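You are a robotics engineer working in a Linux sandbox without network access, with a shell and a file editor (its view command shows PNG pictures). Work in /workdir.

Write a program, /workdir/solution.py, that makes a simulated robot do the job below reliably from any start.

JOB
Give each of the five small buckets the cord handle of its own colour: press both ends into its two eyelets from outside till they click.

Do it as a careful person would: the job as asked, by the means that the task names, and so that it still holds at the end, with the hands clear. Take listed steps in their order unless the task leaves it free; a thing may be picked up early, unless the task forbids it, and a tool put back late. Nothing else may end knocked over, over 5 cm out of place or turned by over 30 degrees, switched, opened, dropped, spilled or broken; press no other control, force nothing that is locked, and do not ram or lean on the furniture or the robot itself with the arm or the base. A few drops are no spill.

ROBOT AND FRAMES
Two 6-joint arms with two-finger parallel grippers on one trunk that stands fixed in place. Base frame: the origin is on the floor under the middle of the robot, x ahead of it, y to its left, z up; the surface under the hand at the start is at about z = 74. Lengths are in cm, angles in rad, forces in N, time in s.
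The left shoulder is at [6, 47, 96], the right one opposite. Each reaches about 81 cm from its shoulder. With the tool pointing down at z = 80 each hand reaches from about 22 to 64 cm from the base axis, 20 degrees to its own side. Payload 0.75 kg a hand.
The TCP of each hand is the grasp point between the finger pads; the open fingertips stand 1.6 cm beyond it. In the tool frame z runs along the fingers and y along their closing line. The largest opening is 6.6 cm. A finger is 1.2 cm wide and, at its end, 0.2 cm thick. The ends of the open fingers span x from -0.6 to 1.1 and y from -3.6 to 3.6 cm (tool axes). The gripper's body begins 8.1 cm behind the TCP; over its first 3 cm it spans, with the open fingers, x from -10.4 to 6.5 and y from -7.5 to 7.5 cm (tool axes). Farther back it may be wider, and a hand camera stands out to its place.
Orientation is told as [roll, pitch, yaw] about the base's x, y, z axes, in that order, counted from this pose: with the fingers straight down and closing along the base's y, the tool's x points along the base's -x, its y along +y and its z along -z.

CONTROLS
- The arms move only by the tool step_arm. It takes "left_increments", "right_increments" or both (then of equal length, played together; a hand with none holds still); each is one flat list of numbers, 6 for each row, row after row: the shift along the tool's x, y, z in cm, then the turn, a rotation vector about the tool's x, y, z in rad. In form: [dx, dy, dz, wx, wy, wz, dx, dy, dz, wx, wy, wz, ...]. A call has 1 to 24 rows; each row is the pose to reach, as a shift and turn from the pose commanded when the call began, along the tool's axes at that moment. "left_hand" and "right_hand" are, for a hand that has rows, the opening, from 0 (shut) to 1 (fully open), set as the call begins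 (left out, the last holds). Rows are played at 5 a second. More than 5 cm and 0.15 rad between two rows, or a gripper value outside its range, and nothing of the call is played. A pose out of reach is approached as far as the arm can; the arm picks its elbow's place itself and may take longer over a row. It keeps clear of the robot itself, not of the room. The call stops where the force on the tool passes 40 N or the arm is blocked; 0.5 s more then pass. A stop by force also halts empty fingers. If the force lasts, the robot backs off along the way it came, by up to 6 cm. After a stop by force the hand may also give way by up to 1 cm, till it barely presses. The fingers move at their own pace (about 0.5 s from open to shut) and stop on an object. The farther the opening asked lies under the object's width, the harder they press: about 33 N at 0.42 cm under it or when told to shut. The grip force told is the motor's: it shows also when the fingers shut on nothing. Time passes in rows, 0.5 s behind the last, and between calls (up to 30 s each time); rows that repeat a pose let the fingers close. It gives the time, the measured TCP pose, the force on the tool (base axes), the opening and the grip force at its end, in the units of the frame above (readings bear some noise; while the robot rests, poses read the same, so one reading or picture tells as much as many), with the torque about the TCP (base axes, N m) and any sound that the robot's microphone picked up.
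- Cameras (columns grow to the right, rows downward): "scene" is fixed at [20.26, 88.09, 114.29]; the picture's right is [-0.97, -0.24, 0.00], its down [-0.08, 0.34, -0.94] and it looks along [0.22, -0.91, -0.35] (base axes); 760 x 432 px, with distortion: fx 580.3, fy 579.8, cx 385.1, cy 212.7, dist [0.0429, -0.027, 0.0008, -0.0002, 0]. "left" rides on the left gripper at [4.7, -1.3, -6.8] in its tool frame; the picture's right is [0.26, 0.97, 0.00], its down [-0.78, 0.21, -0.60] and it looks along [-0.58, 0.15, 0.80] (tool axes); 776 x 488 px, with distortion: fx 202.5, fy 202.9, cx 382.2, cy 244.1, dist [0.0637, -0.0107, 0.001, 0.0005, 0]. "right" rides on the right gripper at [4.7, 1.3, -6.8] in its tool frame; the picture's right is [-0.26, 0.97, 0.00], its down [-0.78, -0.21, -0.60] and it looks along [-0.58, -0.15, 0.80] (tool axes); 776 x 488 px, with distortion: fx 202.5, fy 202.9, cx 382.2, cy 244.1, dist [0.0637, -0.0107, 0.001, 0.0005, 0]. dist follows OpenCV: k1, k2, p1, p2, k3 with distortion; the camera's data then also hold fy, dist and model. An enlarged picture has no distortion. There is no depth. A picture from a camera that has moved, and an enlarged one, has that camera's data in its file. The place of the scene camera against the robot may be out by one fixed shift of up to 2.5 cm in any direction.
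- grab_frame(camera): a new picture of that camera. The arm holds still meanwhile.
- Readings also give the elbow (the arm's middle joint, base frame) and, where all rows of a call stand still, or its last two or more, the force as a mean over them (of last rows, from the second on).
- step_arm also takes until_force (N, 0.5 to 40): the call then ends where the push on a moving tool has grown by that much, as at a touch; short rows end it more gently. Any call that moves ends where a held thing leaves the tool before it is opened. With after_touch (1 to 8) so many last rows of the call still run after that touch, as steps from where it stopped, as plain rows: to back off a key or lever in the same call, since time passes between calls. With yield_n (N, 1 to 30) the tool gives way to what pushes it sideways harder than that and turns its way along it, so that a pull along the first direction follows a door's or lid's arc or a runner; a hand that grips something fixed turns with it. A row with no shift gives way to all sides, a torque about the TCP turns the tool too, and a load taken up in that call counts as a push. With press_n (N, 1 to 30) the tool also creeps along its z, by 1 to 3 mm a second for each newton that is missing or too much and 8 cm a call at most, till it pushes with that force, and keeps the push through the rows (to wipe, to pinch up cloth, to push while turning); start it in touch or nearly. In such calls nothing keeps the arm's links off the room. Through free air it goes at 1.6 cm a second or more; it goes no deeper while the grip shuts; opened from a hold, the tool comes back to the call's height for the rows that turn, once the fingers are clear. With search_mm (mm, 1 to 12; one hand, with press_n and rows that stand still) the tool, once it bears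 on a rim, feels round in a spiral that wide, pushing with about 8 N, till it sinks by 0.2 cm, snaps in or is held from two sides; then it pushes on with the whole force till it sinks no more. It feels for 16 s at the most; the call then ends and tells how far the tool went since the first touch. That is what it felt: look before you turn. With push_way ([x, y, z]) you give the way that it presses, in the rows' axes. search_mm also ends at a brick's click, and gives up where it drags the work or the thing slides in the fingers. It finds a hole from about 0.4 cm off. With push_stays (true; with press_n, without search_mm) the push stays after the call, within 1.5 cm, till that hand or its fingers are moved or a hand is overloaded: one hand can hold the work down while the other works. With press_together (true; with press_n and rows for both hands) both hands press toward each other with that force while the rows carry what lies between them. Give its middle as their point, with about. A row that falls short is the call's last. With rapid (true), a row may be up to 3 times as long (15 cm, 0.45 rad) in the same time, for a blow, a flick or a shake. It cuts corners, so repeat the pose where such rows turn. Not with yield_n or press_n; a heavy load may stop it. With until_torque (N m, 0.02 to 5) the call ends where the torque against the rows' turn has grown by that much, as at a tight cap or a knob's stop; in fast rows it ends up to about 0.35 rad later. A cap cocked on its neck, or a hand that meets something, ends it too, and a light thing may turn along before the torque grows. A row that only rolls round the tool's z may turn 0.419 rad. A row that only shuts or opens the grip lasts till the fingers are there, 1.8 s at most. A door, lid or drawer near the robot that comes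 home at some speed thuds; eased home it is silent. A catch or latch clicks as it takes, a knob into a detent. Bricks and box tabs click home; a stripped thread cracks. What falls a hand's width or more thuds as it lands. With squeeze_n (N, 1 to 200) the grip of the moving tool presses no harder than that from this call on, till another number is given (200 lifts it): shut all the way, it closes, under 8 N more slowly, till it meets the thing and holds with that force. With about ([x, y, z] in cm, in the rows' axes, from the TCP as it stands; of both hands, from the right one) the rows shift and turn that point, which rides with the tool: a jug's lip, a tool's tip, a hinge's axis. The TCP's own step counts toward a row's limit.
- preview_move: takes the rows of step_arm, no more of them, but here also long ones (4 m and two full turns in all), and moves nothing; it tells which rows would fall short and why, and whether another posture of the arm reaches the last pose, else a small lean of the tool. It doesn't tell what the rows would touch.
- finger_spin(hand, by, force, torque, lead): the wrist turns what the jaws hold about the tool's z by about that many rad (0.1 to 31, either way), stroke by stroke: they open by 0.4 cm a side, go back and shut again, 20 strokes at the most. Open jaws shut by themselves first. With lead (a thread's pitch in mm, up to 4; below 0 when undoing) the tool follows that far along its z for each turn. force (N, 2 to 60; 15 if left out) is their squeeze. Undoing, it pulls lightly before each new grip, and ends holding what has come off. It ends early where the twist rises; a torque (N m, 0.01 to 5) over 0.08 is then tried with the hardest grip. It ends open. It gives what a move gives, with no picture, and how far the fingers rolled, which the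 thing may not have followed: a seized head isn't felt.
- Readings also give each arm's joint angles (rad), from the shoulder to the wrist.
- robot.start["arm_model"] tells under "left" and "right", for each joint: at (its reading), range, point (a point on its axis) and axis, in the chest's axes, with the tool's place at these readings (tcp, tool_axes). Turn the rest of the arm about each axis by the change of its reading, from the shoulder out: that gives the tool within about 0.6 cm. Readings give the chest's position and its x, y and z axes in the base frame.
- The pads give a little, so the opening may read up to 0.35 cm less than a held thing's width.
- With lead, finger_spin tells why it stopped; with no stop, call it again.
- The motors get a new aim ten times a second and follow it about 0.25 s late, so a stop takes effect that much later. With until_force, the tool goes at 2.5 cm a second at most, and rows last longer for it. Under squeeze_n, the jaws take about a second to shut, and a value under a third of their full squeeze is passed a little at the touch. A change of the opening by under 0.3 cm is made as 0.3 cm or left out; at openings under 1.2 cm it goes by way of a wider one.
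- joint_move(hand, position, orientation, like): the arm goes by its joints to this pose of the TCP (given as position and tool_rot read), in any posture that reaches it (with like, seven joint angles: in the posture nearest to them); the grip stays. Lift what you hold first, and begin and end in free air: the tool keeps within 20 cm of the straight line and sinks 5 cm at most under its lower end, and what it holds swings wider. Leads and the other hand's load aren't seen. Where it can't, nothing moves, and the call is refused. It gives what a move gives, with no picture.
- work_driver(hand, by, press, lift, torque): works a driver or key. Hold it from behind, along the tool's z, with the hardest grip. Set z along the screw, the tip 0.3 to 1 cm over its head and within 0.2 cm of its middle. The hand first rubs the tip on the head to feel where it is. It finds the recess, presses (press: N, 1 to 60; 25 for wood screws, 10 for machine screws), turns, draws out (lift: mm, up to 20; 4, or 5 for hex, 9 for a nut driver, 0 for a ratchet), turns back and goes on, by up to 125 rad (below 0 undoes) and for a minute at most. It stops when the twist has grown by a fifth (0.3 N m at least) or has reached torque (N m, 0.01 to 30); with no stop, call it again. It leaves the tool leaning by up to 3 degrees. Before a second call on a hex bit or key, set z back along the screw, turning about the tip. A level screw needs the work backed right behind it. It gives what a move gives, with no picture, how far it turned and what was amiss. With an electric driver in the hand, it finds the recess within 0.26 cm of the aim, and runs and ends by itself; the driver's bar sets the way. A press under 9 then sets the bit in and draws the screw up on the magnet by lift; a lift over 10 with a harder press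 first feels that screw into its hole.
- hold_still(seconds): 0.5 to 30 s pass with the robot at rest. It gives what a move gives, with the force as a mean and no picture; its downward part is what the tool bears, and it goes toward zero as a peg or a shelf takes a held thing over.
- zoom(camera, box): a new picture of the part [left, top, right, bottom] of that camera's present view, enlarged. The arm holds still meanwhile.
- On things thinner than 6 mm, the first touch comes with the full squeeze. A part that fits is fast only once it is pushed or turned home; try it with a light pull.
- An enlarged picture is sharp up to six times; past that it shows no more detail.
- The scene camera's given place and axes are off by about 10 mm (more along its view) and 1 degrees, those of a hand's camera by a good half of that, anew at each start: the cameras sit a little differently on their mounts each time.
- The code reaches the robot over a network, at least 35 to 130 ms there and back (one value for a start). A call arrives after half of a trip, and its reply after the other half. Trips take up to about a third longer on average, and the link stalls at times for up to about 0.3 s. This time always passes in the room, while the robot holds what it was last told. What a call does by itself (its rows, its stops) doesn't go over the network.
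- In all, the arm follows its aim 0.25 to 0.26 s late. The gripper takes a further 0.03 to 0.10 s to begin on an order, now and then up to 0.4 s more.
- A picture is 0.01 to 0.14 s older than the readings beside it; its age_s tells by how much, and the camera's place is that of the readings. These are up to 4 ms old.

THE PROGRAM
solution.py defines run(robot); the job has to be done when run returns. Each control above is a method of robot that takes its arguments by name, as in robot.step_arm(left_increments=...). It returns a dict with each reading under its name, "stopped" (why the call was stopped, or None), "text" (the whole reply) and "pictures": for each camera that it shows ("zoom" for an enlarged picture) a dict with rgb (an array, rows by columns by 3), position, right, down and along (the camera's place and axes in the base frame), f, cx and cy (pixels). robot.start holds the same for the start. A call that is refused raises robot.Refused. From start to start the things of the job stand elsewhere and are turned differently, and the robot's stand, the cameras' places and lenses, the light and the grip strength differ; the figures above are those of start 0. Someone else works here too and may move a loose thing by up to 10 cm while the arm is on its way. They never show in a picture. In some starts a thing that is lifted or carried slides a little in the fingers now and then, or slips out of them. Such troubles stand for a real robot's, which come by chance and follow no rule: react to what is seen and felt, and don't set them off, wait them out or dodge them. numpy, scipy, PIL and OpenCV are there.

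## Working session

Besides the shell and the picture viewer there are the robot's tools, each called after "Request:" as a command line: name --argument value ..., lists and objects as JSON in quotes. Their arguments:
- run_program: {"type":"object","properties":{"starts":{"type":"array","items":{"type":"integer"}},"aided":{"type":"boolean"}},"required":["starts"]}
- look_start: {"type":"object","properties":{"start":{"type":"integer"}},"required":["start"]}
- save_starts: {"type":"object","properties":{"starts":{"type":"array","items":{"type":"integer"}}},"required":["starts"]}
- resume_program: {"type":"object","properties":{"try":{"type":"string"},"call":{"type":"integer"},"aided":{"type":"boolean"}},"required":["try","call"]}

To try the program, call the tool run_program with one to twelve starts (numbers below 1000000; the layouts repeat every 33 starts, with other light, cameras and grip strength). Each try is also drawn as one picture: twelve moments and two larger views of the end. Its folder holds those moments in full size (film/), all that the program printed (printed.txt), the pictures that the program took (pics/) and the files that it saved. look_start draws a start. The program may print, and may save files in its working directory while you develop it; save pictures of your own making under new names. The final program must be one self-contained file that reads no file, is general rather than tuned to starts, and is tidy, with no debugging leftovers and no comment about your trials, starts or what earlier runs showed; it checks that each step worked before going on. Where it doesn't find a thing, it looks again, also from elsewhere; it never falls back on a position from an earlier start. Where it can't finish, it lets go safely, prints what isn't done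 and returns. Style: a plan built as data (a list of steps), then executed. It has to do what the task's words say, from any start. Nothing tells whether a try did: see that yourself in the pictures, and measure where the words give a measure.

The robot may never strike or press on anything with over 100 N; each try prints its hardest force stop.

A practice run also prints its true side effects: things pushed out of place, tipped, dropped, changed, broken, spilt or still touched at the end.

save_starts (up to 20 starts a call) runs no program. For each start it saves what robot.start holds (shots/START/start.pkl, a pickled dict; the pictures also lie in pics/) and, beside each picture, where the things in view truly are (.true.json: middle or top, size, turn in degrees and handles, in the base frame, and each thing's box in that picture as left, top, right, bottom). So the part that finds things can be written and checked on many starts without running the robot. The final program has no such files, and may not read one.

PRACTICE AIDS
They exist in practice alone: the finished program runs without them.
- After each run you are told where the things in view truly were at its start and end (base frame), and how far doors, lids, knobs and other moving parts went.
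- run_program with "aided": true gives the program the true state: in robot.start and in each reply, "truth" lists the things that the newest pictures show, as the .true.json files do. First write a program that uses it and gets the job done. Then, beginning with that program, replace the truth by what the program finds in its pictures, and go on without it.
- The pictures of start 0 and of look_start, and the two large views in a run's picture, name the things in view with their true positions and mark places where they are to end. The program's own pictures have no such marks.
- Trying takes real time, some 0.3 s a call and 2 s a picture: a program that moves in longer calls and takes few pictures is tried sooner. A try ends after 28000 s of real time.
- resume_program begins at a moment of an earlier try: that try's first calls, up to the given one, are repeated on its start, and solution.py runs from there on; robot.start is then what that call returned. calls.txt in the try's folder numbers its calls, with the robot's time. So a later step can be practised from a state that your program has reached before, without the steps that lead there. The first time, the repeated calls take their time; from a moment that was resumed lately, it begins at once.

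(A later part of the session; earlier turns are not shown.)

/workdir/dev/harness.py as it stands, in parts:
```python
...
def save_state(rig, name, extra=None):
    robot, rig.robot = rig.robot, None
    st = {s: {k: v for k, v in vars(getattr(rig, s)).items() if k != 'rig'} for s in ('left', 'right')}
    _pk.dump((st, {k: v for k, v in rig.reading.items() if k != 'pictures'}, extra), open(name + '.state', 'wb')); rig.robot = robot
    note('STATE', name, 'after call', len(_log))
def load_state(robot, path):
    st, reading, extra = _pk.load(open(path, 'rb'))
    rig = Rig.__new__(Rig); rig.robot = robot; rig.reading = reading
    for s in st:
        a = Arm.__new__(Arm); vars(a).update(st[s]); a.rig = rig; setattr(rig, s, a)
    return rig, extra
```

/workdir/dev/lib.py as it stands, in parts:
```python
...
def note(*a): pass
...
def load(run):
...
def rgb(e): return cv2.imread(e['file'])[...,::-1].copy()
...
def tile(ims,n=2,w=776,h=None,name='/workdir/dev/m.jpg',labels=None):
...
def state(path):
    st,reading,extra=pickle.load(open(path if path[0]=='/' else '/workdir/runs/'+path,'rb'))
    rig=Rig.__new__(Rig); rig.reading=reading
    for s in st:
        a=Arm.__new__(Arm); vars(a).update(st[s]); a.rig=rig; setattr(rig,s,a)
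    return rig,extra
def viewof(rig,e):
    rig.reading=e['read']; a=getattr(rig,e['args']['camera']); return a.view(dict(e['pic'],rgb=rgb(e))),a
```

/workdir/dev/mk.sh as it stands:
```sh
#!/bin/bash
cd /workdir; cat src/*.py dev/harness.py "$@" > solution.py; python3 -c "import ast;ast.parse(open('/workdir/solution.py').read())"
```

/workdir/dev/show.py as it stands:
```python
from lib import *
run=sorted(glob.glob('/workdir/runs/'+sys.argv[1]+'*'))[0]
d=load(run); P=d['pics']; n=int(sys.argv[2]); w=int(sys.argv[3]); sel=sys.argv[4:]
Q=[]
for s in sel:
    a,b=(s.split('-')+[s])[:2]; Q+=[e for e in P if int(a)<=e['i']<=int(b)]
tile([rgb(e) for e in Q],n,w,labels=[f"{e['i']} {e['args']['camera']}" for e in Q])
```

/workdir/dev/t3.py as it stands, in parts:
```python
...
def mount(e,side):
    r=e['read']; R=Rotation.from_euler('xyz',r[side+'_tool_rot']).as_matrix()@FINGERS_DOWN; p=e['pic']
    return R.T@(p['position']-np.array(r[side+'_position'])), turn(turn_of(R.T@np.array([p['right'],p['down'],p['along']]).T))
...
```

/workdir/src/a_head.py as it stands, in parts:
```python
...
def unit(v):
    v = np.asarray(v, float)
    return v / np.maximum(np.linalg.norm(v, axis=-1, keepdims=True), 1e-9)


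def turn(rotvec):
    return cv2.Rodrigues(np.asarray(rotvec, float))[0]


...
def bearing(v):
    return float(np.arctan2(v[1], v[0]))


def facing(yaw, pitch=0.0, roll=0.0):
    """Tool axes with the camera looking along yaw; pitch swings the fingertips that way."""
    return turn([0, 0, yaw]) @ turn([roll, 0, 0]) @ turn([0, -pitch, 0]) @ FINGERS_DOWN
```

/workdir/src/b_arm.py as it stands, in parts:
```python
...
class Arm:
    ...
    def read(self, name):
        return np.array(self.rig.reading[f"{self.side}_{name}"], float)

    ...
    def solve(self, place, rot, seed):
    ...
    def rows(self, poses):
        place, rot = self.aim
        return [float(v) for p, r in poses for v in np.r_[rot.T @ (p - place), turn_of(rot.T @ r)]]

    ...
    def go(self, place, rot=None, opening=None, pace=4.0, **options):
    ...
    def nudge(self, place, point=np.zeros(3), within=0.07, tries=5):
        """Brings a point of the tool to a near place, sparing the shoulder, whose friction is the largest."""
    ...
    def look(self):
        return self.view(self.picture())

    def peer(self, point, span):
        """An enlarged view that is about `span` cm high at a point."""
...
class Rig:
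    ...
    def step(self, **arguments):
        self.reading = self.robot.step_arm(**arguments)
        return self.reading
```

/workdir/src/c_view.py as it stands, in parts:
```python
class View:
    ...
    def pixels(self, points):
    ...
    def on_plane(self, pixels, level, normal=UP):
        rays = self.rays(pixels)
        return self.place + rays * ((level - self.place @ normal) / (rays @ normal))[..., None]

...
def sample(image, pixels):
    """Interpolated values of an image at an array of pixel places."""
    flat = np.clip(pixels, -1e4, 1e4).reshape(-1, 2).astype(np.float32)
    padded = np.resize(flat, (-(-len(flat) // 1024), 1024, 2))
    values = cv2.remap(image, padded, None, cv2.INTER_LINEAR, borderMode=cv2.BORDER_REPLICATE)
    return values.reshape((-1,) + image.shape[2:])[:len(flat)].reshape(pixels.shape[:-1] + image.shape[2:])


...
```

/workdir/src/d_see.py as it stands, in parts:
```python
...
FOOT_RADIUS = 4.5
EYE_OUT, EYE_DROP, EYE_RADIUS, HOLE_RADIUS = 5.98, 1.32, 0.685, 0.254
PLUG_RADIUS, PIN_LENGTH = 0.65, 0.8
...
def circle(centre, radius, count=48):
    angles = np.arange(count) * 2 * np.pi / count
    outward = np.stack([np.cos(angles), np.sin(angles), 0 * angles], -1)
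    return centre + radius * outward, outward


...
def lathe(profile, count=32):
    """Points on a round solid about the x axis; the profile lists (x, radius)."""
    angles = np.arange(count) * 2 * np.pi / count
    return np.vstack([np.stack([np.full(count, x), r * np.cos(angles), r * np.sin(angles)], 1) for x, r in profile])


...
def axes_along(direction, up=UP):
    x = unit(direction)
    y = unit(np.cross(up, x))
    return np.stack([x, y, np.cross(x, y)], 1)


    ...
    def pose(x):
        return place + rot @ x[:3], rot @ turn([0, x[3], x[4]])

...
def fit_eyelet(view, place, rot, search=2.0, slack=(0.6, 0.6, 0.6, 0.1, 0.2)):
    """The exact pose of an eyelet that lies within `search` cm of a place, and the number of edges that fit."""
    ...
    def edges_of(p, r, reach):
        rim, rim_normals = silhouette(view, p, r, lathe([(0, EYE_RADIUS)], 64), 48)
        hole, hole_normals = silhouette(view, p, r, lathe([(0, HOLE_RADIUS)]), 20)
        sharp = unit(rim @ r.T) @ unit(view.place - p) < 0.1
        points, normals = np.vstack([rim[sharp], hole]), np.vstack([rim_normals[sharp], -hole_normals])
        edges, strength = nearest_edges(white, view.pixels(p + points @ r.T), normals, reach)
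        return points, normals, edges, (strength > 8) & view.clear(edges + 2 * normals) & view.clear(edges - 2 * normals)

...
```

View /workdir/dev/m.jpg

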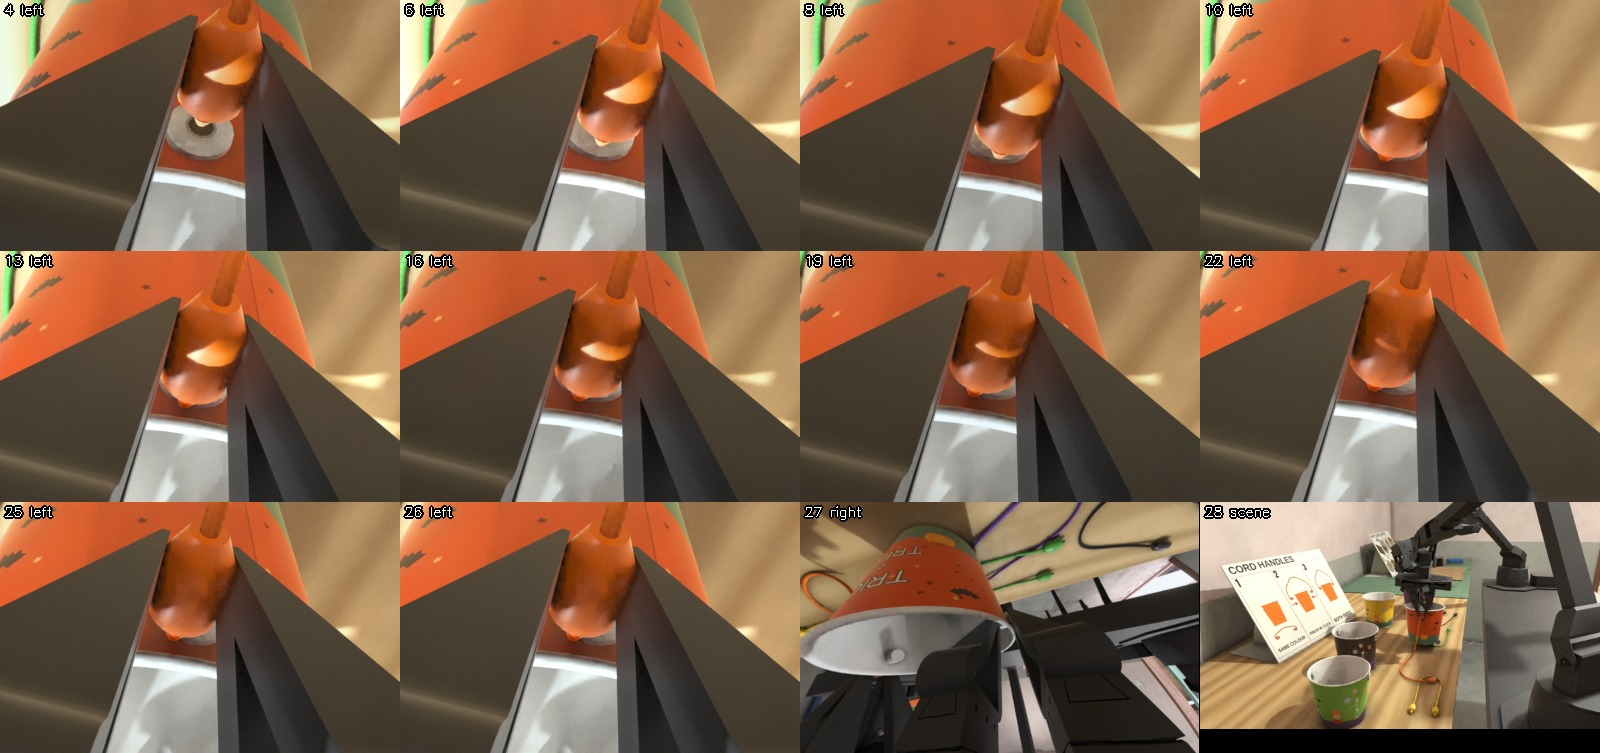

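```bash
cd /workdir; cat > dev/e3.py <<'E'
def _main(robot):
    rig,(e,Q,held)=load_state(robot,'/workdir/runs/010_start0/s3.state'); L,R=rig.left,rig.right
    held=np.array([-.92,0,1.28]); held=L.mount[0]+(held-L.mount[0])*.965; ax=unit([-.99,0,.14]); tip=held+.8*ax
    e=np.array([35.3,6.6,86.65]); Q=turn([0,0,1.57]); rot=facing(bearing(-Q[:,0]),.14,.4); note(rot[:,2])
    for d in (2.5,.9):
        L.go(e+Q[:,0]*d-rot@tip,rot); v=L.peer(e,4); e,_,n=fit_eyelet(v,e,Q,.8); p,r=L.pose; note('eye',e,_[:,0],n,Q.T@(e-p-r@tip))
    los=L.pose[1]@unit(tip-L.mount[0])
    L.nudge(e-los*.5,tip); v=L.peer(e,4); e2,_,n=fit_eyelet(v,e,Q,.5); p,r=L.pose; note('eye',e2,_[:,0],n,Q.T@(e2-p-r@tip))
    L.nudge(e+los*.25,tip,tries=1); L.peer(e,4); p,r=L.pose; note(Q.T@(e-p-r@tip))
    L.nudge(e+los*.25-Q[:,0]*.7,tip,tries=1); L.peer(e,4); p,r=L.pose; note(Q.T@(e-p-r@tip))
    r0=R.pose[0]
    save_state(rig,'s5',(e,Q,held))
    for k in range(9):
        p,r=L.aim; p2,r2=R.aim
        a=[(p-Q[:,0]*.3-[.2,0,0],r)]; b=[(p2+Q[:,0]*.3-[.25,0,-.1],r2)]
        rep=rig.step(left_increments=L.rows(a),right_increments=R.rows(b)); L.aim=a[0]; R.aim=b[0]; p,r=L.pose
        note(Q.T@(e-p-r@tip),'F',L.read('contact_force'),R.read('contact_force'),'R moved',R.pose[0]-r0,L.width,R.width,rep['stopped'],{k:v for k,v in rep.items() if 'sound' in k or 'hear' in k})
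        if k%2==0: L.peer(e,4)
        if 'click' in rep['text']: note(rep['text'],rep.keys()); break
    L.peer(e,4); R.look(); robot.grab_frame(camera='scene')
    save_state(rig,'s6',(e,Q,held))
E
dev/mk.sh dev/e3.py
```

```text
(no output)
```

Request:
resume_program --try "010_start0" --call 71

```text
start 0: the program ran to its end; ended at 109 s after 28 calls; force stops 0; side effects: treat orange is still touched; cord orange b is still touched; picture: runs/013_start0/film.png
truly, at the start (base frame, cm): cord handle middle [31.6, -5.0, 74.3]; cord end middle [29.0, -13.3, 74.6], turned -2.0 degrees; cord end middle [33.6, -13.5, 74.6], turned 178.0 degrees; cord handle middle [32.6, -22.9, 74.3]; cord end middle [27.8, -30.1, 74.6], turned -16.0 degrees; cord end middle [32.3, -31.6, 74.6], turned 160.0 degrees; cord handle middle [31.4, 12.8, 74.3]; cord end middle [30.3, 21.5, 74.6], turned -6.0 degrees; cord end middle [35.0, 20.8, 74.6], turned 169.0 degrees; cord handle middle [30.3, 25.8, 74.3]; cord end middle [27.6, 34.1, 74.6], turned 4.0 degrees; cord end middle [32.4, 34.3, 74.6], turned 179.0 degrees; cord handle middle [36.1, -9.4, 74.3]; cord end middle [31.4, -2.0, 74.6], turned 18.0 degrees; cord end middle [36.1, -0.6, 74.6], turned -166.0 degrees; small bucket middle [51.1, 17.9, 79.4], turned -99.0 degrees
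truly, at the end (base frame, cm): cord handle middle [31.6, -5.0, 74.3]; cord end middle [29.0, -13.3, 74.6], turned -2.0 degrees; cord end middle [33.6, -13.5, 74.6], turned 178.0 degrees; cord handle middle [32.6, -22.9, 74.3]; cord end middle [27.8, -30.1, 74.6], turned -16.0 degrees; cord end middle [32.3, -31.6, 74.6], turned 160.0 degrees; cord handle middle [36.4, 16.4, 77.4]; cord end middle [29.8, 21.9, 74.6], turned 111.0 degrees; cord end middle [35.6, 7.7, 85.7], turned -5.0 degrees; cord handle middle [30.3, 25.8, 74.3]; cord end middle [27.6, 34.1, 74.6], turned 3.0 degrees; cord end middle [32.5, 34.3, 74.6], turned -179.0 degrees; cord handle middle [36.1, -9.4, 74.3]; cord end middle [31.4, -2.0, 74.6], turned 18.0 degrees; small bucket middle [35.6, 0.2, 81.9], turned -1.0 degrees; small bucket middle [51.1, 17.9, 79.4], turned -99.0 degrees
```

```bash
cd /workdir; cat runs/013_start0/log.txt; cd dev; python3 show.py 013 4 400 1-200
```

```text
[0] [ 0.385 -0.14  -0.912]
[1] go left [35.  10.7 87.5] err [ 0.08 -0.01 -0.02] F [ 2.2 -3.6 -0.7] w 1.12
[2] eye [35.072  6.675 86.646] [ 0.045  0.998 -0.039] 33 [-2.426  0.314  0.025]
[3] go left [34.8  9.2 87.5] err [ 0.04  0.11 -0.19] F [-1.3  3.6  0.4] w 1.12
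[4] eye [35.091  6.622 86.643] [ 0.036  0.998 -0.044] 38 [-1.065  0.027  0.193]
[4] nudge [-0.21 -0.7   0.48]
[5] nudge [-0.07 -0.05  0.09]
[6] nudge [-0.05 -0.    0.03]
[7] eye [35.316  5.976 86.238] [-0.02   0.959 -0.282] 26 [-1.012 -0.363 -0.663]
[7] nudge [ 0.23 -0.55 -0.4 ]
[9] [ 0.199 -0.091  0.043]
[9] nudge [ 0.18 -0.68 -0.1 ]
[11] [0.75  0.144 0.104]
[11] STATE s5 after call 11
[12] [0.762 0.157 0.107] F [-1.1  3.5  0.3] [-1.1 -4.   0.8] R moved [ 0.011 -0.009  0.001] 1.12 0.9 None {}
[14] [0.717 0.166 0.075] F [-1.5  8.5  0.4] [ -6.1 -10.2  -0.2] R moved [-0.038  0.044  0.111] 1.12 0.9 None {}
[15] [0.652 0.134 0.082] F [-1.  11.3  1.2] [ -4.5 -12.6  -0.2] R moved [-0.116  0.107  0.163] 1.12 0.9 None {}
[17] [0.644 0.141 0.214] F [-0.9 13.9  1.7] [ -7.  -15.5  -1.3] R moved [-0.153  0.13   0.117] 1.12 0.9 None {}
[18] [0.629 0.159 0.327] F [-1.6 17.3  1.5] [ -4.3 -18.2  -0.7] R moved [-0.162  0.151  0.059] 1.12 0.9 None {}
[20] [0.643 0.235 0.447] F [-0.6 20.4  0.7] [ -7.2 -23.   -0.1] R moved [-0.168  0.156  0.073] 1.12 0.9 None {}
[21] [0.595 0.25  0.57 ] F [-0.6 23.1  1.5] [ -6.7 -26.1  -0.3] R moved [-0.206  0.176  0.017] 1.12 0.9 None {}
[23] [0.605 0.24  0.793] F [-0.4 26.3  2.6] [ -6.7 -27.6  -0.7] R moved [-0.184  0.192  0.069] 1.12 0.9 None {}
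[24] [0.598 0.183 0.942] F [-0.9 28.6  0.5] [ -6.5 -29.8  -0.6] R moved [-0.272  0.294  0.121] 1.12 0.9 None {}
[28] STATE s6 after call 28
```

View /workdir/dev/m.jpg

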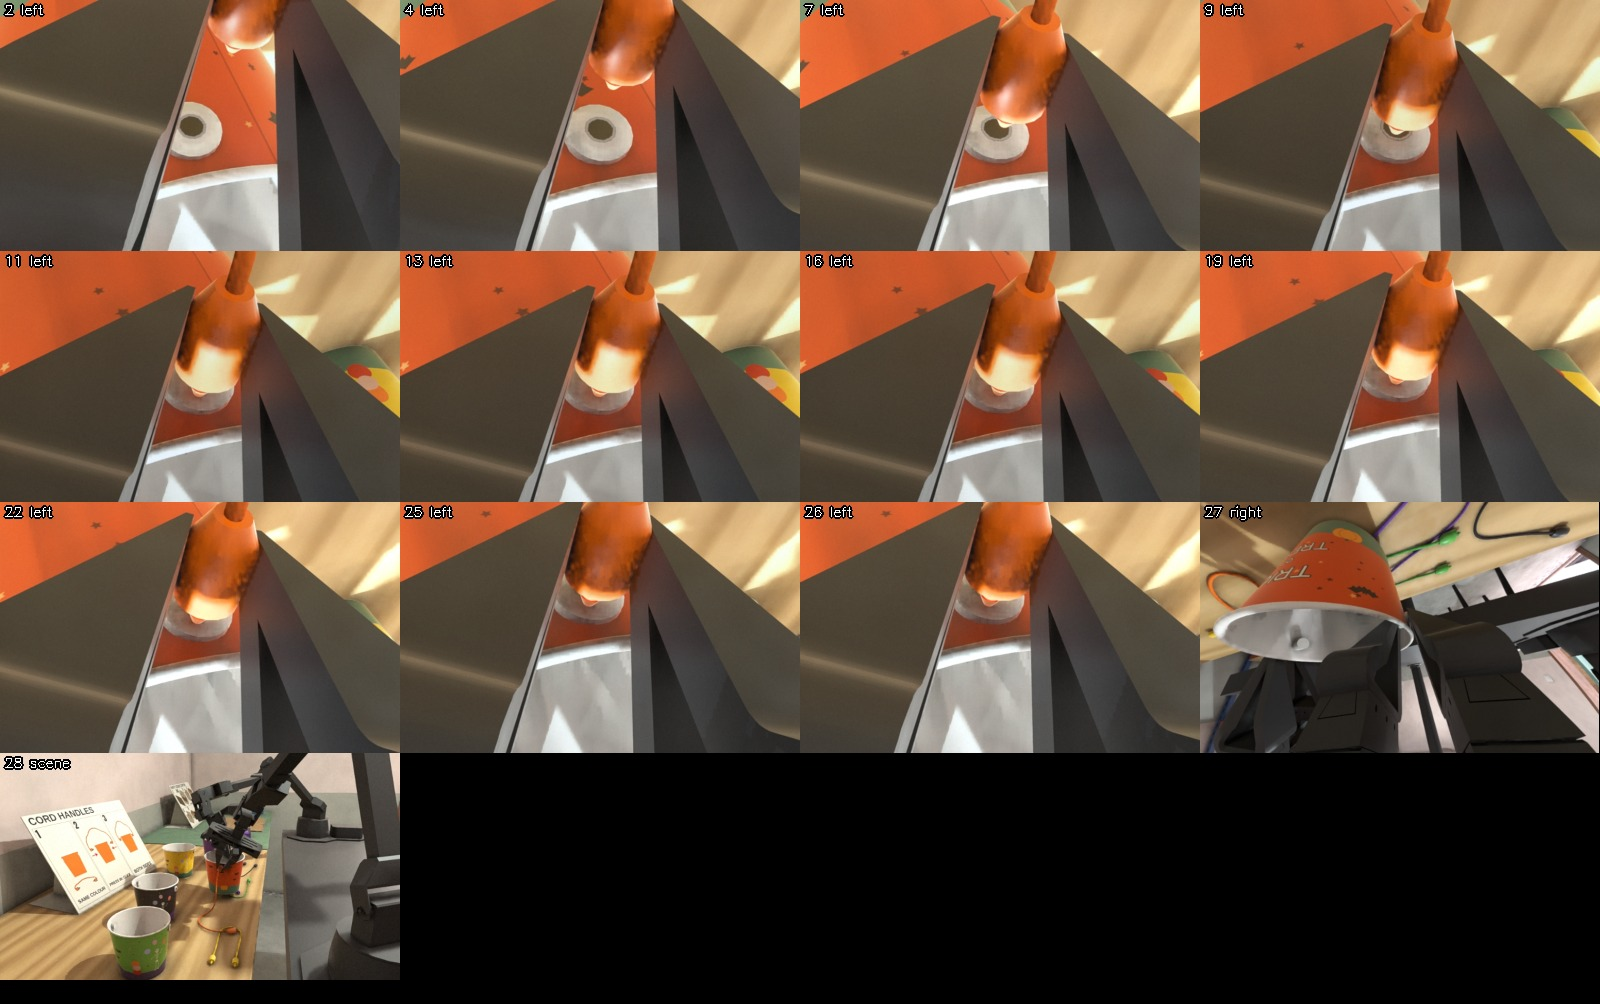

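```bash
cd /workdir/dev; cat > crop.py <<'E'
from lib import *
run=sorted(glob.glob('/workdir/runs/'+sys.argv[1]+'*'))[0]
d=load(run); P={e['i']:e for e in d['pics']}; n=int(sys.argv[2]); w=int(sys.argv[3]); x0,y0,x1,y1=map(int,sys.argv[4].split(','))
I=[int(a) for a in sys.argv[5:]]
tile([rgb(P[i])[y0:y1,x0:x1] for i in I],n,w,int(w*(y1-y0)/(x1-x0)),labels=I)
E
python3 crop.py 013 5 320 280,0,540,340 9 11 16 22 26; python3 - <<'E'
from lib import *
d=load('013_start0'); print(d['log'][23]['text'])
E
```

```text
time_s: 108.5
left_position: [34.91, 7.16, 86.81]
left_tool_rot: [0.456, -0.171, -1.642]
left_contact_force: [-0.9, 28.6, 0.5]
left_torque: [0.06, -0.06, 0.05]
left_grip_width: 1.12
left_gripper_force: 33.2
left_joint angles: [1.058, 0.387, 0.0, 1.787, -0.501, 0.632, -0.187]
left_elbow: [14.31, 32.29, 121.5]
right_position: [35.23, -5.26, 87.18]
right_tool_rot: [0.028, -0.541, 3.023]
right_contact_force: [-6.5, -29.8, -0.6]
right_torque: [-0.07, -0.01, -0.02]
right_grip_width: 0.9
right_gripper_force: 33.2
right_joint angles: [0.805, 0.918, 0.0, 0.826, 0.412, 1.752, -2.225]
right_elbow: [25.0, -27.18, 109.51]
left joints allow a turn about the tool's z of: [2.793, -3.142]
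right joints allow a turn about the tool's z of: [5.236, -0.698]
chest position: [0.02, -0.0, 95.99]
chest axes: [[1.0, 0.0, 0.0], [0.0, 1.0, 0.0], [0.0, 0.0, 1.0]]
```

View /workdir/dev/m.jpg

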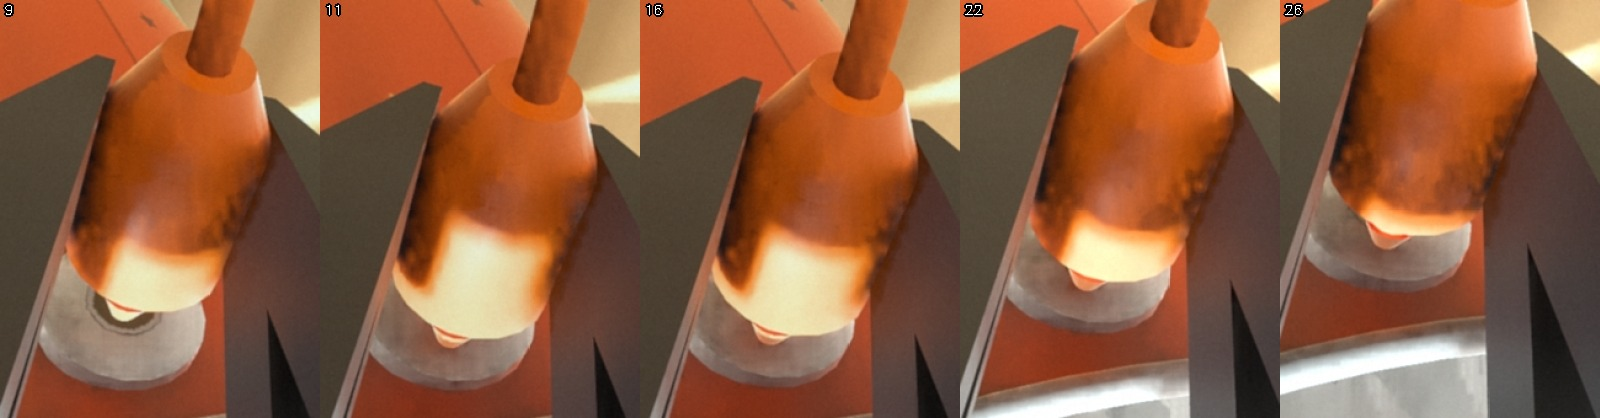

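```bash
cd /workdir; cat > dev/e3.py <<'E'
def _main(robot):
    rig,(e,Q,held)=load_state(robot,'/workdir/runs/013_start0/s5.state'); L,R=rig.left,rig.right
    ax=unit([-.99,0,.14]); tip=held+.8*ax; r0=R.pose[0]
    for k in range(2):
        rep=rig.step(left_increments=[0.]*12,press_n=20,push_way=[float(a) for a in ax],search_mm=5); p,r=L.pose
        note(Q.T@(e-p-r@tip),'F',L.read('contact_force'),R.read('contact_force'),'R moved',R.pose[0]-r0,L.width,R.width,rep['stopped'])
        note([l for l in rep['text'].split('\n') if not l.startswith(('left','right','chest'))],[k for k in rep if not k.startswith(('left','right','chest'))])
        L.peer(p+r@tip,4)
        if 'click' in rep['text']: break
    R.look(); robot.grab_frame(camera='scene')
    save_state(rig,'s6',(e,Q,held))
E
dev/mk.sh dev/e3.py
```

```text
(no output)
```

Request:
resume_program --try "013_start0" --call 82

```text
start 0: the program ran to its end; ended at 111 s after 6 calls; force stops 0; side effects: treat orange is still touched; cord orange b is still touched; picture: runs/014_start0/film.png
truly, at the start (base frame, cm): cord handle middle [31.6, -5.0, 74.3]; cord end middle [29.0, -13.3, 74.6], turned -2.0 degrees; cord end middle [33.6, -13.5, 74.6], turned 178.0 degrees; cord handle middle [32.6, -22.9, 74.3]; cord end middle [27.8, -30.1, 74.6], turned -16.0 degrees; cord end middle [32.3, -31.6, 74.6], turned 160.0 degrees; cord handle middle [31.4, 12.8, 74.3]; cord end middle [30.3, 21.5, 74.6], turned -6.0 degrees; cord end middle [35.0, 20.8, 74.6], turned 169.0 degrees; cord handle middle [30.3, 25.8, 74.3]; cord end middle [27.6, 34.1, 74.6], turned 4.0 degrees; cord end middle [32.4, 34.3, 74.6], turned 179.0 degrees; cord handle middle [36.1, -9.4, 74.3];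 cord end middle [31.4, -2.0, 74.6], turned 18.0 degrees; cord end middle [36.1, -0.6, 74.6], turned -166.0 degrees; small bucket middle [51.1, 17.9, 79.4], turned -99.0 degrees
truly, at the end (base frame, cm): cord handle middle [31.6, -5.0, 74.3]; cord end middle [29.0, -13.3, 74.6], turned -2.0 degrees; cord end middle [33.6, -13.5, 74.6], turned 178.0 degrees; cord handle middle [32.6, -22.9, 74.3]; cord end middle [27.8, -30.1, 74.6], turned -16.0 degrees; cord end middle [32.3, -31.6, 74.6], turned 160.0 degrees; cord handle middle [37.6, 14.0, 78.0]; cord end middle [29.7, 22.2, 74.6], turned 87.0 degrees; cord end middle [38.5, 4.2, 86.9], turned 3.0 degrees; cord handle middle [30.3, 25.8, 74.3]; cord end middle [27.6, 34.1, 74.6], turned 3.0 degrees; cord end middle [32.5, 34.3, 74.6], turned -179.0 degrees; cord handle middle [36.1, -9.4, 74.3]; cord end middle [31.4, -2.0, 74.6], turned 18.0 degrees; cord end middle [36.1, -0.6, 74.6], turned -166.0 degrees; small bucket middle [38.6, -2.9, 82.1], turned -2.0 degrees
```

```bash
cd /workdir; cat runs/014_start0/log.txt; cd dev; python3 show.py 014 3 520 1-200
```

```text
[1] [ 2.377  1.39  -0.206] F [ 0.4 -1.1  0.4] [-2.6 -4.1  0. ] R moved [ 1.279 -1.52  -0.349] 1.12 0.86 stopped in row 2 (left hand): it sank and bears again, or is held from two sides; the commanded pose is now the measured one
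[1] ['time_s: 105.0', 'the left tool went since the first touch: [0.88, -1.39, 0.14]', 'stopped in row 2 (left hand): it sank and bears again, or is held from two sides; the commanded pose is now the measured one'] ['stopped', 'text', 'time_s', 'the left tool went since the first touch', 'stopped in row 2 (left hand)', 'pictures']
[3] [ 4.065  3.163 -0.176] F [ 1.1 -1.4  0.8] [-3.3 -2.3 -1.4] R moved [ 2.614 -3.138 -0.475] 1.12 0.9 stopped in row 2 (left hand): it sank and bears again, or is held from two sides; the commanded pose is now the measured one
[3] ['time_s: 110.4', 'the left tool went since the first touch: [1.36, -1.45, -0.19]', 'stopped in row 2 (left hand): it sank and bears again, or is held from two sides; the commanded pose is now the measured one'] ['stopped', 'text', 'time_s', 'the left tool went since the first touch', 'stopped in row 2 (left hand)', 'pictures']
[6] STATE s6 after call 6
```

View /workdir/dev/m.jpg

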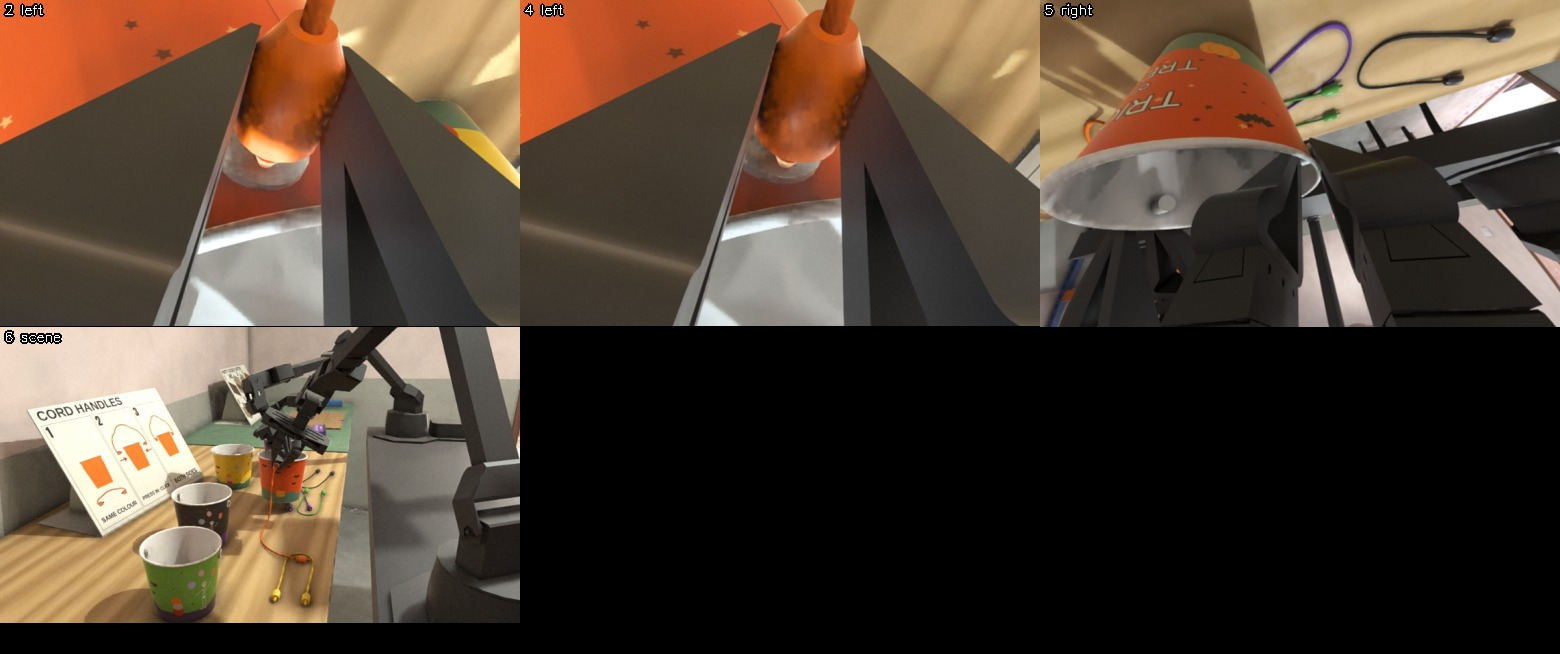

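```bash
cd /workdir/dev; cat > t10.py <<'E'
from lib import *
rig,ex=state('010_start0/s3.state')
V=[]
for run,ids in (('010',[39]),('011',[2,4,8]),('013',[2,4,7])):
    P={e['i']:e for e in load(run+'_start0')['pics']}
    for i in ids: V.append(viewof(rig,P[i])[0])
Q=axes_along([0,1,0.03]); ims=[]; A=[];Bv=[]
for v in V:
    e,_,n=fit_eyelet(v,np.array([35.3,6.5,86.6]),Q,1.0)
    e=v.on_plane(v.pixels(e),np.array([35.3,6.1,86.3])@Q[:,0],Q[:,0])
    g=np.stack(np.meshgrid([0],np.arange(-1.2,1.2,.006),np.arange(-1.0,1.8,.006)[::-1],indexing='ij'),-1)[0].transpose(1,0,2)
    im=sample(v.rgb,v.pixels(e+g@Q.T)).copy()
    for r in (.254,.685,.75): 
        for a in np.arange(0,6.28,.3): cv2.circle(im,(int(200+r/.006*np.cos(a)),int(300+r/.006*np.sin(a))),1,(0,255,255),-1)
    ims.append(im); d=unit(e-v.place); print(e,d,np.linalg.norm(e-v.place)); M=np.eye(3)-np.outer(d,d); A.append(M);Bv.append(M@v.place)
for s in (slice(0,4),slice(1,4),slice(4,6)): print(np.linalg.solve(sum(A[s]),sum(Bv[s])))
tile(ims,4,400,467)
E
python3 t10.py
```

```text
[35.414  6.099 86.32 ] [ 0.12  -0.894 -0.431] 15.268518722526572
[35.382  6.104 86.178] [ 0.1   -0.812 -0.574] 14.041635020187005
[35.377  6.101 86.251] [ 0.106 -0.769 -0.63 ] 12.550537315773688
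[35.401  6.101 86.279] [ 0.12  -0.752 -0.648] 12.367664976641091
[35.279  6.1   86.299] [ 0.294 -0.818 -0.495] 13.557196309538728
[35.325  6.1   86.293] [ 0.348 -0.779 -0.522] 12.44603164776862
[35.257  6.099 86.331] [ 0.364 -0.741 -0.564] 12.177113277308667
[35.37   6.272 86.379]
[35.47   5.506 85.761]
[35.14   6.502 86.552]
```

View /workdir/dev/m.jpg

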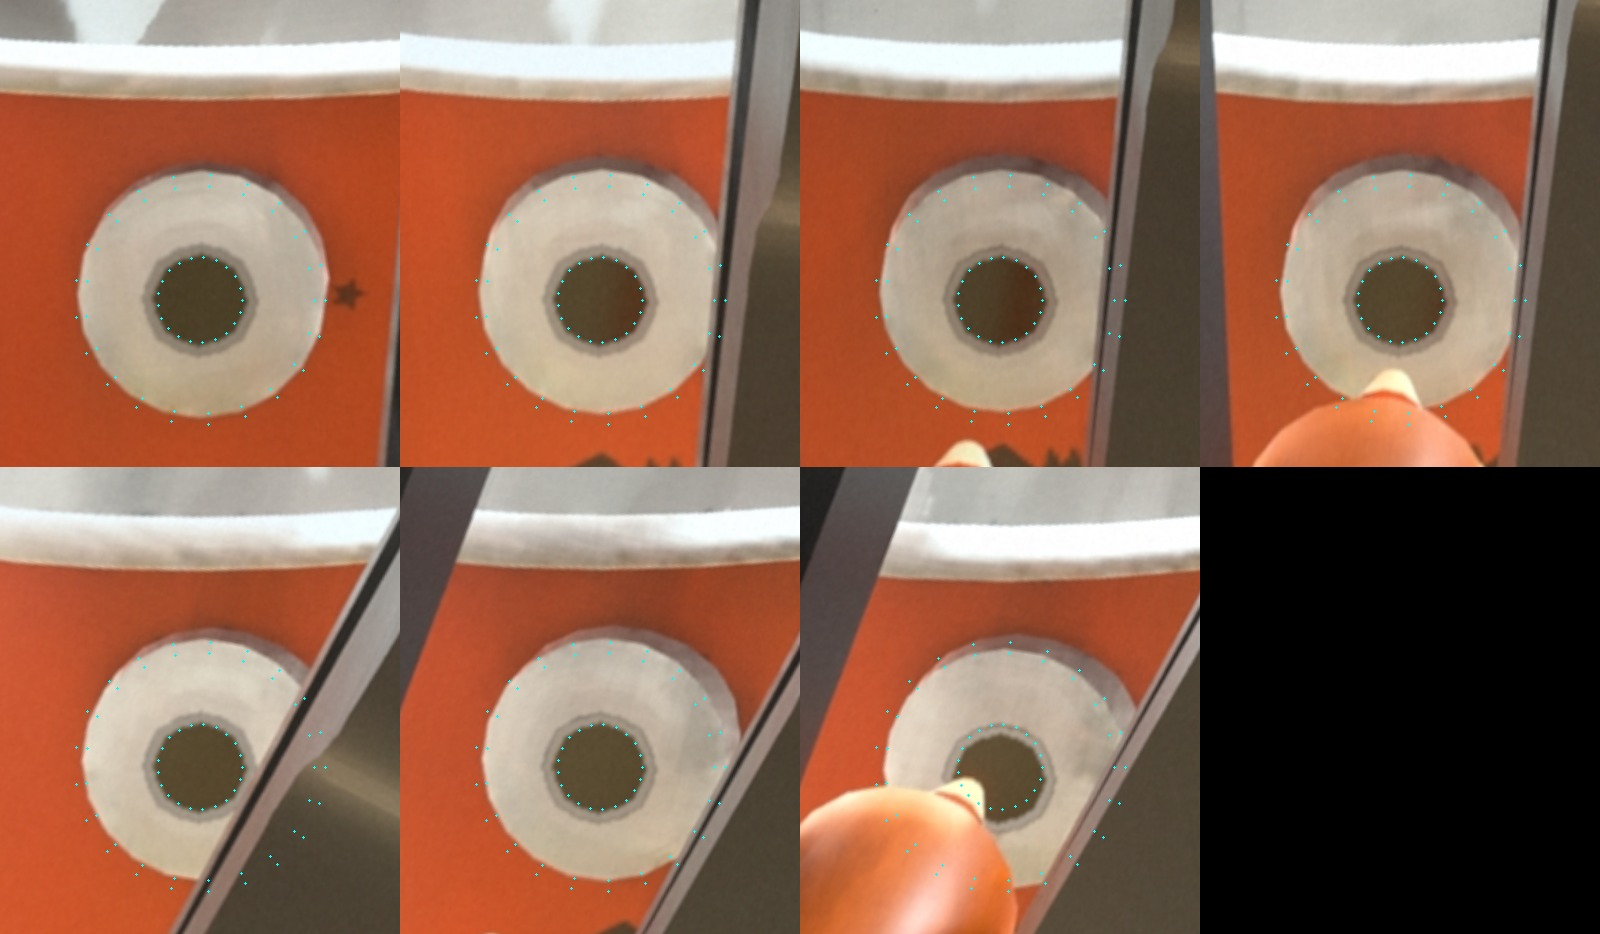

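```bash
cd /workdir; python3 - <<'E'
s=open('src/d_see.py').read()
s=s.replace("5.98, 1.32, 0.685, 0.254","5.98, 1.32, 0.735, 0.28").replace("lathe([(0, HOLE_RADIUS)]), 20)","lathe([(0.07, HOLE_RADIUS)]), 20)")
open('src/d_see.py','w').write(s)
E
cat > dev/e3.py <<'E'
def _main(robot):
    rig,(e,Q,held)=load_state(robot,'/workdir/runs/010_start0/s3.state'); L,R=rig.left,rig.right
    held=np.array([-.92,0,1.28]); held=L.mount[0]+(held-L.mount[0])*.975; ax=unit([-.99,0,.14]); tip=held+.8*ax
    e=np.array([35.3,6.1,86.3]); Q=turn([0,0,1.57]); rot=facing(bearing(-Q[:,0]),.14,.4); note(rot[:,2])
    for d in (2.5,1.1):
        L.go(e+Q[:,0]*d-rot@tip,rot); v=L.peer(e,4); e,_,n=fit_eyelet(v,e,Q,.8); p,r=L.pose; note('eye',e,_[:,0],n,Q.T@(e-p-r@tip))
    save_state(rig,'s4',(e,Q,held))
    L.nudge(e+Q[:,0]*.25,tip); v=L.peer(e,4); p,r=L.pose; note(Q.T@(e-p-r@tip))
    L.nudge(e-Q[:,0]*.2,tip,tries=1); L.peer(e,4); p,r=L.pose; note(Q.T@(e-p-r@tip))
    L.nudge(e-Q[:,0]*.7,tip,tries=1); L.peer(e,4); p,r=L.pose; note(Q.T@(e-p-r@tip))
    r0=R.pose[0]
    save_state(rig,'s5',(e,Q,held))
    for k in range(9):
        p,r=L.aim; p2,r2=R.aim
        a=[(p-Q[:,0]*.3-[.2,0,-.07],r)]; b=[(p2+Q[:,0]*.3-[.25,0,-.1],r2)]
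        rep=rig.step(left_increments=L.rows(a),right_increments=R.rows(b)); L.aim=a[0]; R.aim=b[0]; p,r=L.pose
        note(Q.T@(e-p-r@tip),'F',L.read('contact_force'),R.read('contact_force'),'R moved',R.pose[0]-r0,L.width,R.width,rep['stopped'],{k:v for k,v in rep.items() if 'sound' in k or 'hear' in k})
        if k%2==0: L.peer(e,4)
        if 'click' in rep['text']: note([l for l in rep['text'].split('\n') if not l.startswith(('left','right','chest'))]); break
    L.peer(e,4); R.look(); robot.grab_frame(camera='scene')
    save_state(rig,'s6',(e,Q,held))
E
dev/mk.sh dev/e3.py
```

```text
(no output)
```

Request:
resume_program --try "010_start0" --call 71

```text
start 0: the program ran to its end; ended at 109 s after 28 calls; force stops 0; side effects: treat orange is still touched; cord orange b is still touched; picture: runs/015_start0/film.png
truly, at the start (base frame, cm): cord handle middle [31.6, -5.0, 74.3]; cord end middle [29.0, -13.3, 74.6], turned -2.0 degrees; cord end middle [33.6, -13.5, 74.6], turned 178.0 degrees; cord handle middle [32.6, -22.9, 74.3]; cord end middle [27.8, -30.1, 74.6], turned -16.0 degrees; cord end middle [32.3, -31.6, 74.6], turned 160.0 degrees; cord handle middle [31.4, 12.8, 74.3]; cord end middle [30.3, 21.5, 74.6], turned -6.0 degrees; cord end middle [35.0, 20.8, 74.6], turned 169.0 degrees; cord handle middle [30.3, 25.8, 74.3]; cord end middle [27.6, 34.1, 74.6], turned 4.0 degrees; cord end middle [32.4, 34.3, 74.6], turned 179.0 degrees; cord handle middle [36.1, -9.4, 74.3]; cord end middle [31.4, -2.0, 74.6], turned 18.0 degrees; cord end middle [36.1, -0.6, 74.6], turned -166.0 degrees; small bucket middle [51.1, 17.9, 79.4], turned -99.0 degrees
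truly, at the end (base frame, cm): cord handle middle [31.6, -5.0, 74.3]; cord end middle [29.0, -13.3, 74.6], turned -2.0 degrees; cord end middle [33.6, -13.5, 74.6], turned 178.0 degrees; cord handle middle [32.6, -22.9, 74.3]; cord end middle [27.8, -30.1, 74.6], turned -16.0 degrees; cord end middle [32.3, -31.6, 74.6], turned 160.0 degrees; cord handle middle [36.7, 16.1, 77.6]; cord end middle [29.8, 21.9, 74.6], turned 113.0 degrees; cord end middle [35.7, 7.1, 86.1], turned -1.0 degrees; cord handle middle [30.3, 25.8, 74.3]; cord end middle [27.6, 34.1, 74.6], turned 3.0 degrees; cord end middle [32.5, 34.3, 74.6], turned -179.0 degrees; cord handle middle [36.1, -9.4, 74.3]; cord end middle [31.4, -2.0, 74.6], turned 18.0 degrees; cord end middle [36.1, -0.6, 74.6], turned -166.0 degrees; small bucket middle [35.6, 0.4, 82.3], turned -1.0 degrees
```

```bash
cd /workdir; cat runs/015_start0/log.txt; cd dev; python3 show.py 015 4 400 1-200
```

```text
[0] [ 0.385 -0.14  -0.912]
[1] go left [35.  10.3 87.2] err [ 0.05 -0.07 -0.04] F [ 2.1 -3.8 -0.7] w 1.12
[2] eye [35.306  5.909 86.168] [-0.005  1.    -0.   ] 38 [-2.628  0.043 -0.076]
[3] go left [35.   8.7 87.1] err [ 0.09  0.12 -0.14] F [-1.4  3.6  0.4] w 1.12
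[4] eye [35.346  5.925 86.22 ] [0.002 1.    0.002] 40 [-1.207  0.052  0.197]
[4] STATE s4 after call 4
[4] nudge [-0.05 -0.96  0.2 ]
[5] nudge [-0.06 -0.13  0.03]
[6] nudge [0.01 0.07 0.  ]
[7] [-0.185 -0.009  0.005]
[7] nudge [ 0.01 -0.38  0.  ]
[9] [0.065 0.043 0.004]
[9] nudge [-0.04 -0.64  0.  ]
[11] [ 0.386  0.152 -0.004]
[11] STATE s5 after call 11
[12] [0.406 0.14  0.004] F [-0.1  7.2  0. ] [-3.5 -8.8  1.3] R moved [-0.011 -0.011 -0.011] 1.12 0.9 None {}
[14] [ 0.392  0.135 -0.095] F [-1.3 12.2  0. ] [ -6.1 -13.8   0.1] R moved [-0.03   0.066  0.109] 1.12 0.86 None {}
[15] [ 0.417  0.041 -0.091] F [-0.5 13.5  0.6] [ -6.3 -14.9   0.2] R moved [-0.178  0.176  0.13 ] 1.12 0.86 None {}
[17] [ 0.443  0.005 -0.099] F [-1.1 14.7  0.7] [ -5.4 -16.8   0.2] R moved [-0.225  0.219  0.153] 1.12 0.86 None {}
[18] [ 0.628 -0.172 -0.031] F [-1.1 16.3 -0.1] [ -6.3 -18.3   0.4] R moved [-0.444  0.389  0.184] 1.12 0.86 None {'heard': 'snap'}
[20] [ 0.592 -0.068 -0.047] F [-1.6 19.1 -0.1] [ -6.5 -21.5  -0.7] R moved [-0.423  0.445  0.236] 1.12 0.86 None {}
[21] [ 0.6   -0.058  0.051] F [ 0.5 22.8  1.2] [ -7.1 -25.4  -0.7] R moved [-0.442  0.469  0.197] 1.12 0.86 None {}
[23] [ 0.562 -0.019  0.111] F [-1.1 25.5  1.1] [ -6.8 -27.3   0.2] R moved [-0.42   0.491  0.18 ] 1.12 0.86 None {}
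[24] [0.544 0.056 0.152] F [-0.5 29.5  0.7] [ -6.6 -31.7  -0.5] R moved [-0.438  0.515  0.222] 1.12 0.86 None {}
[28] STATE s6 after call 28
```

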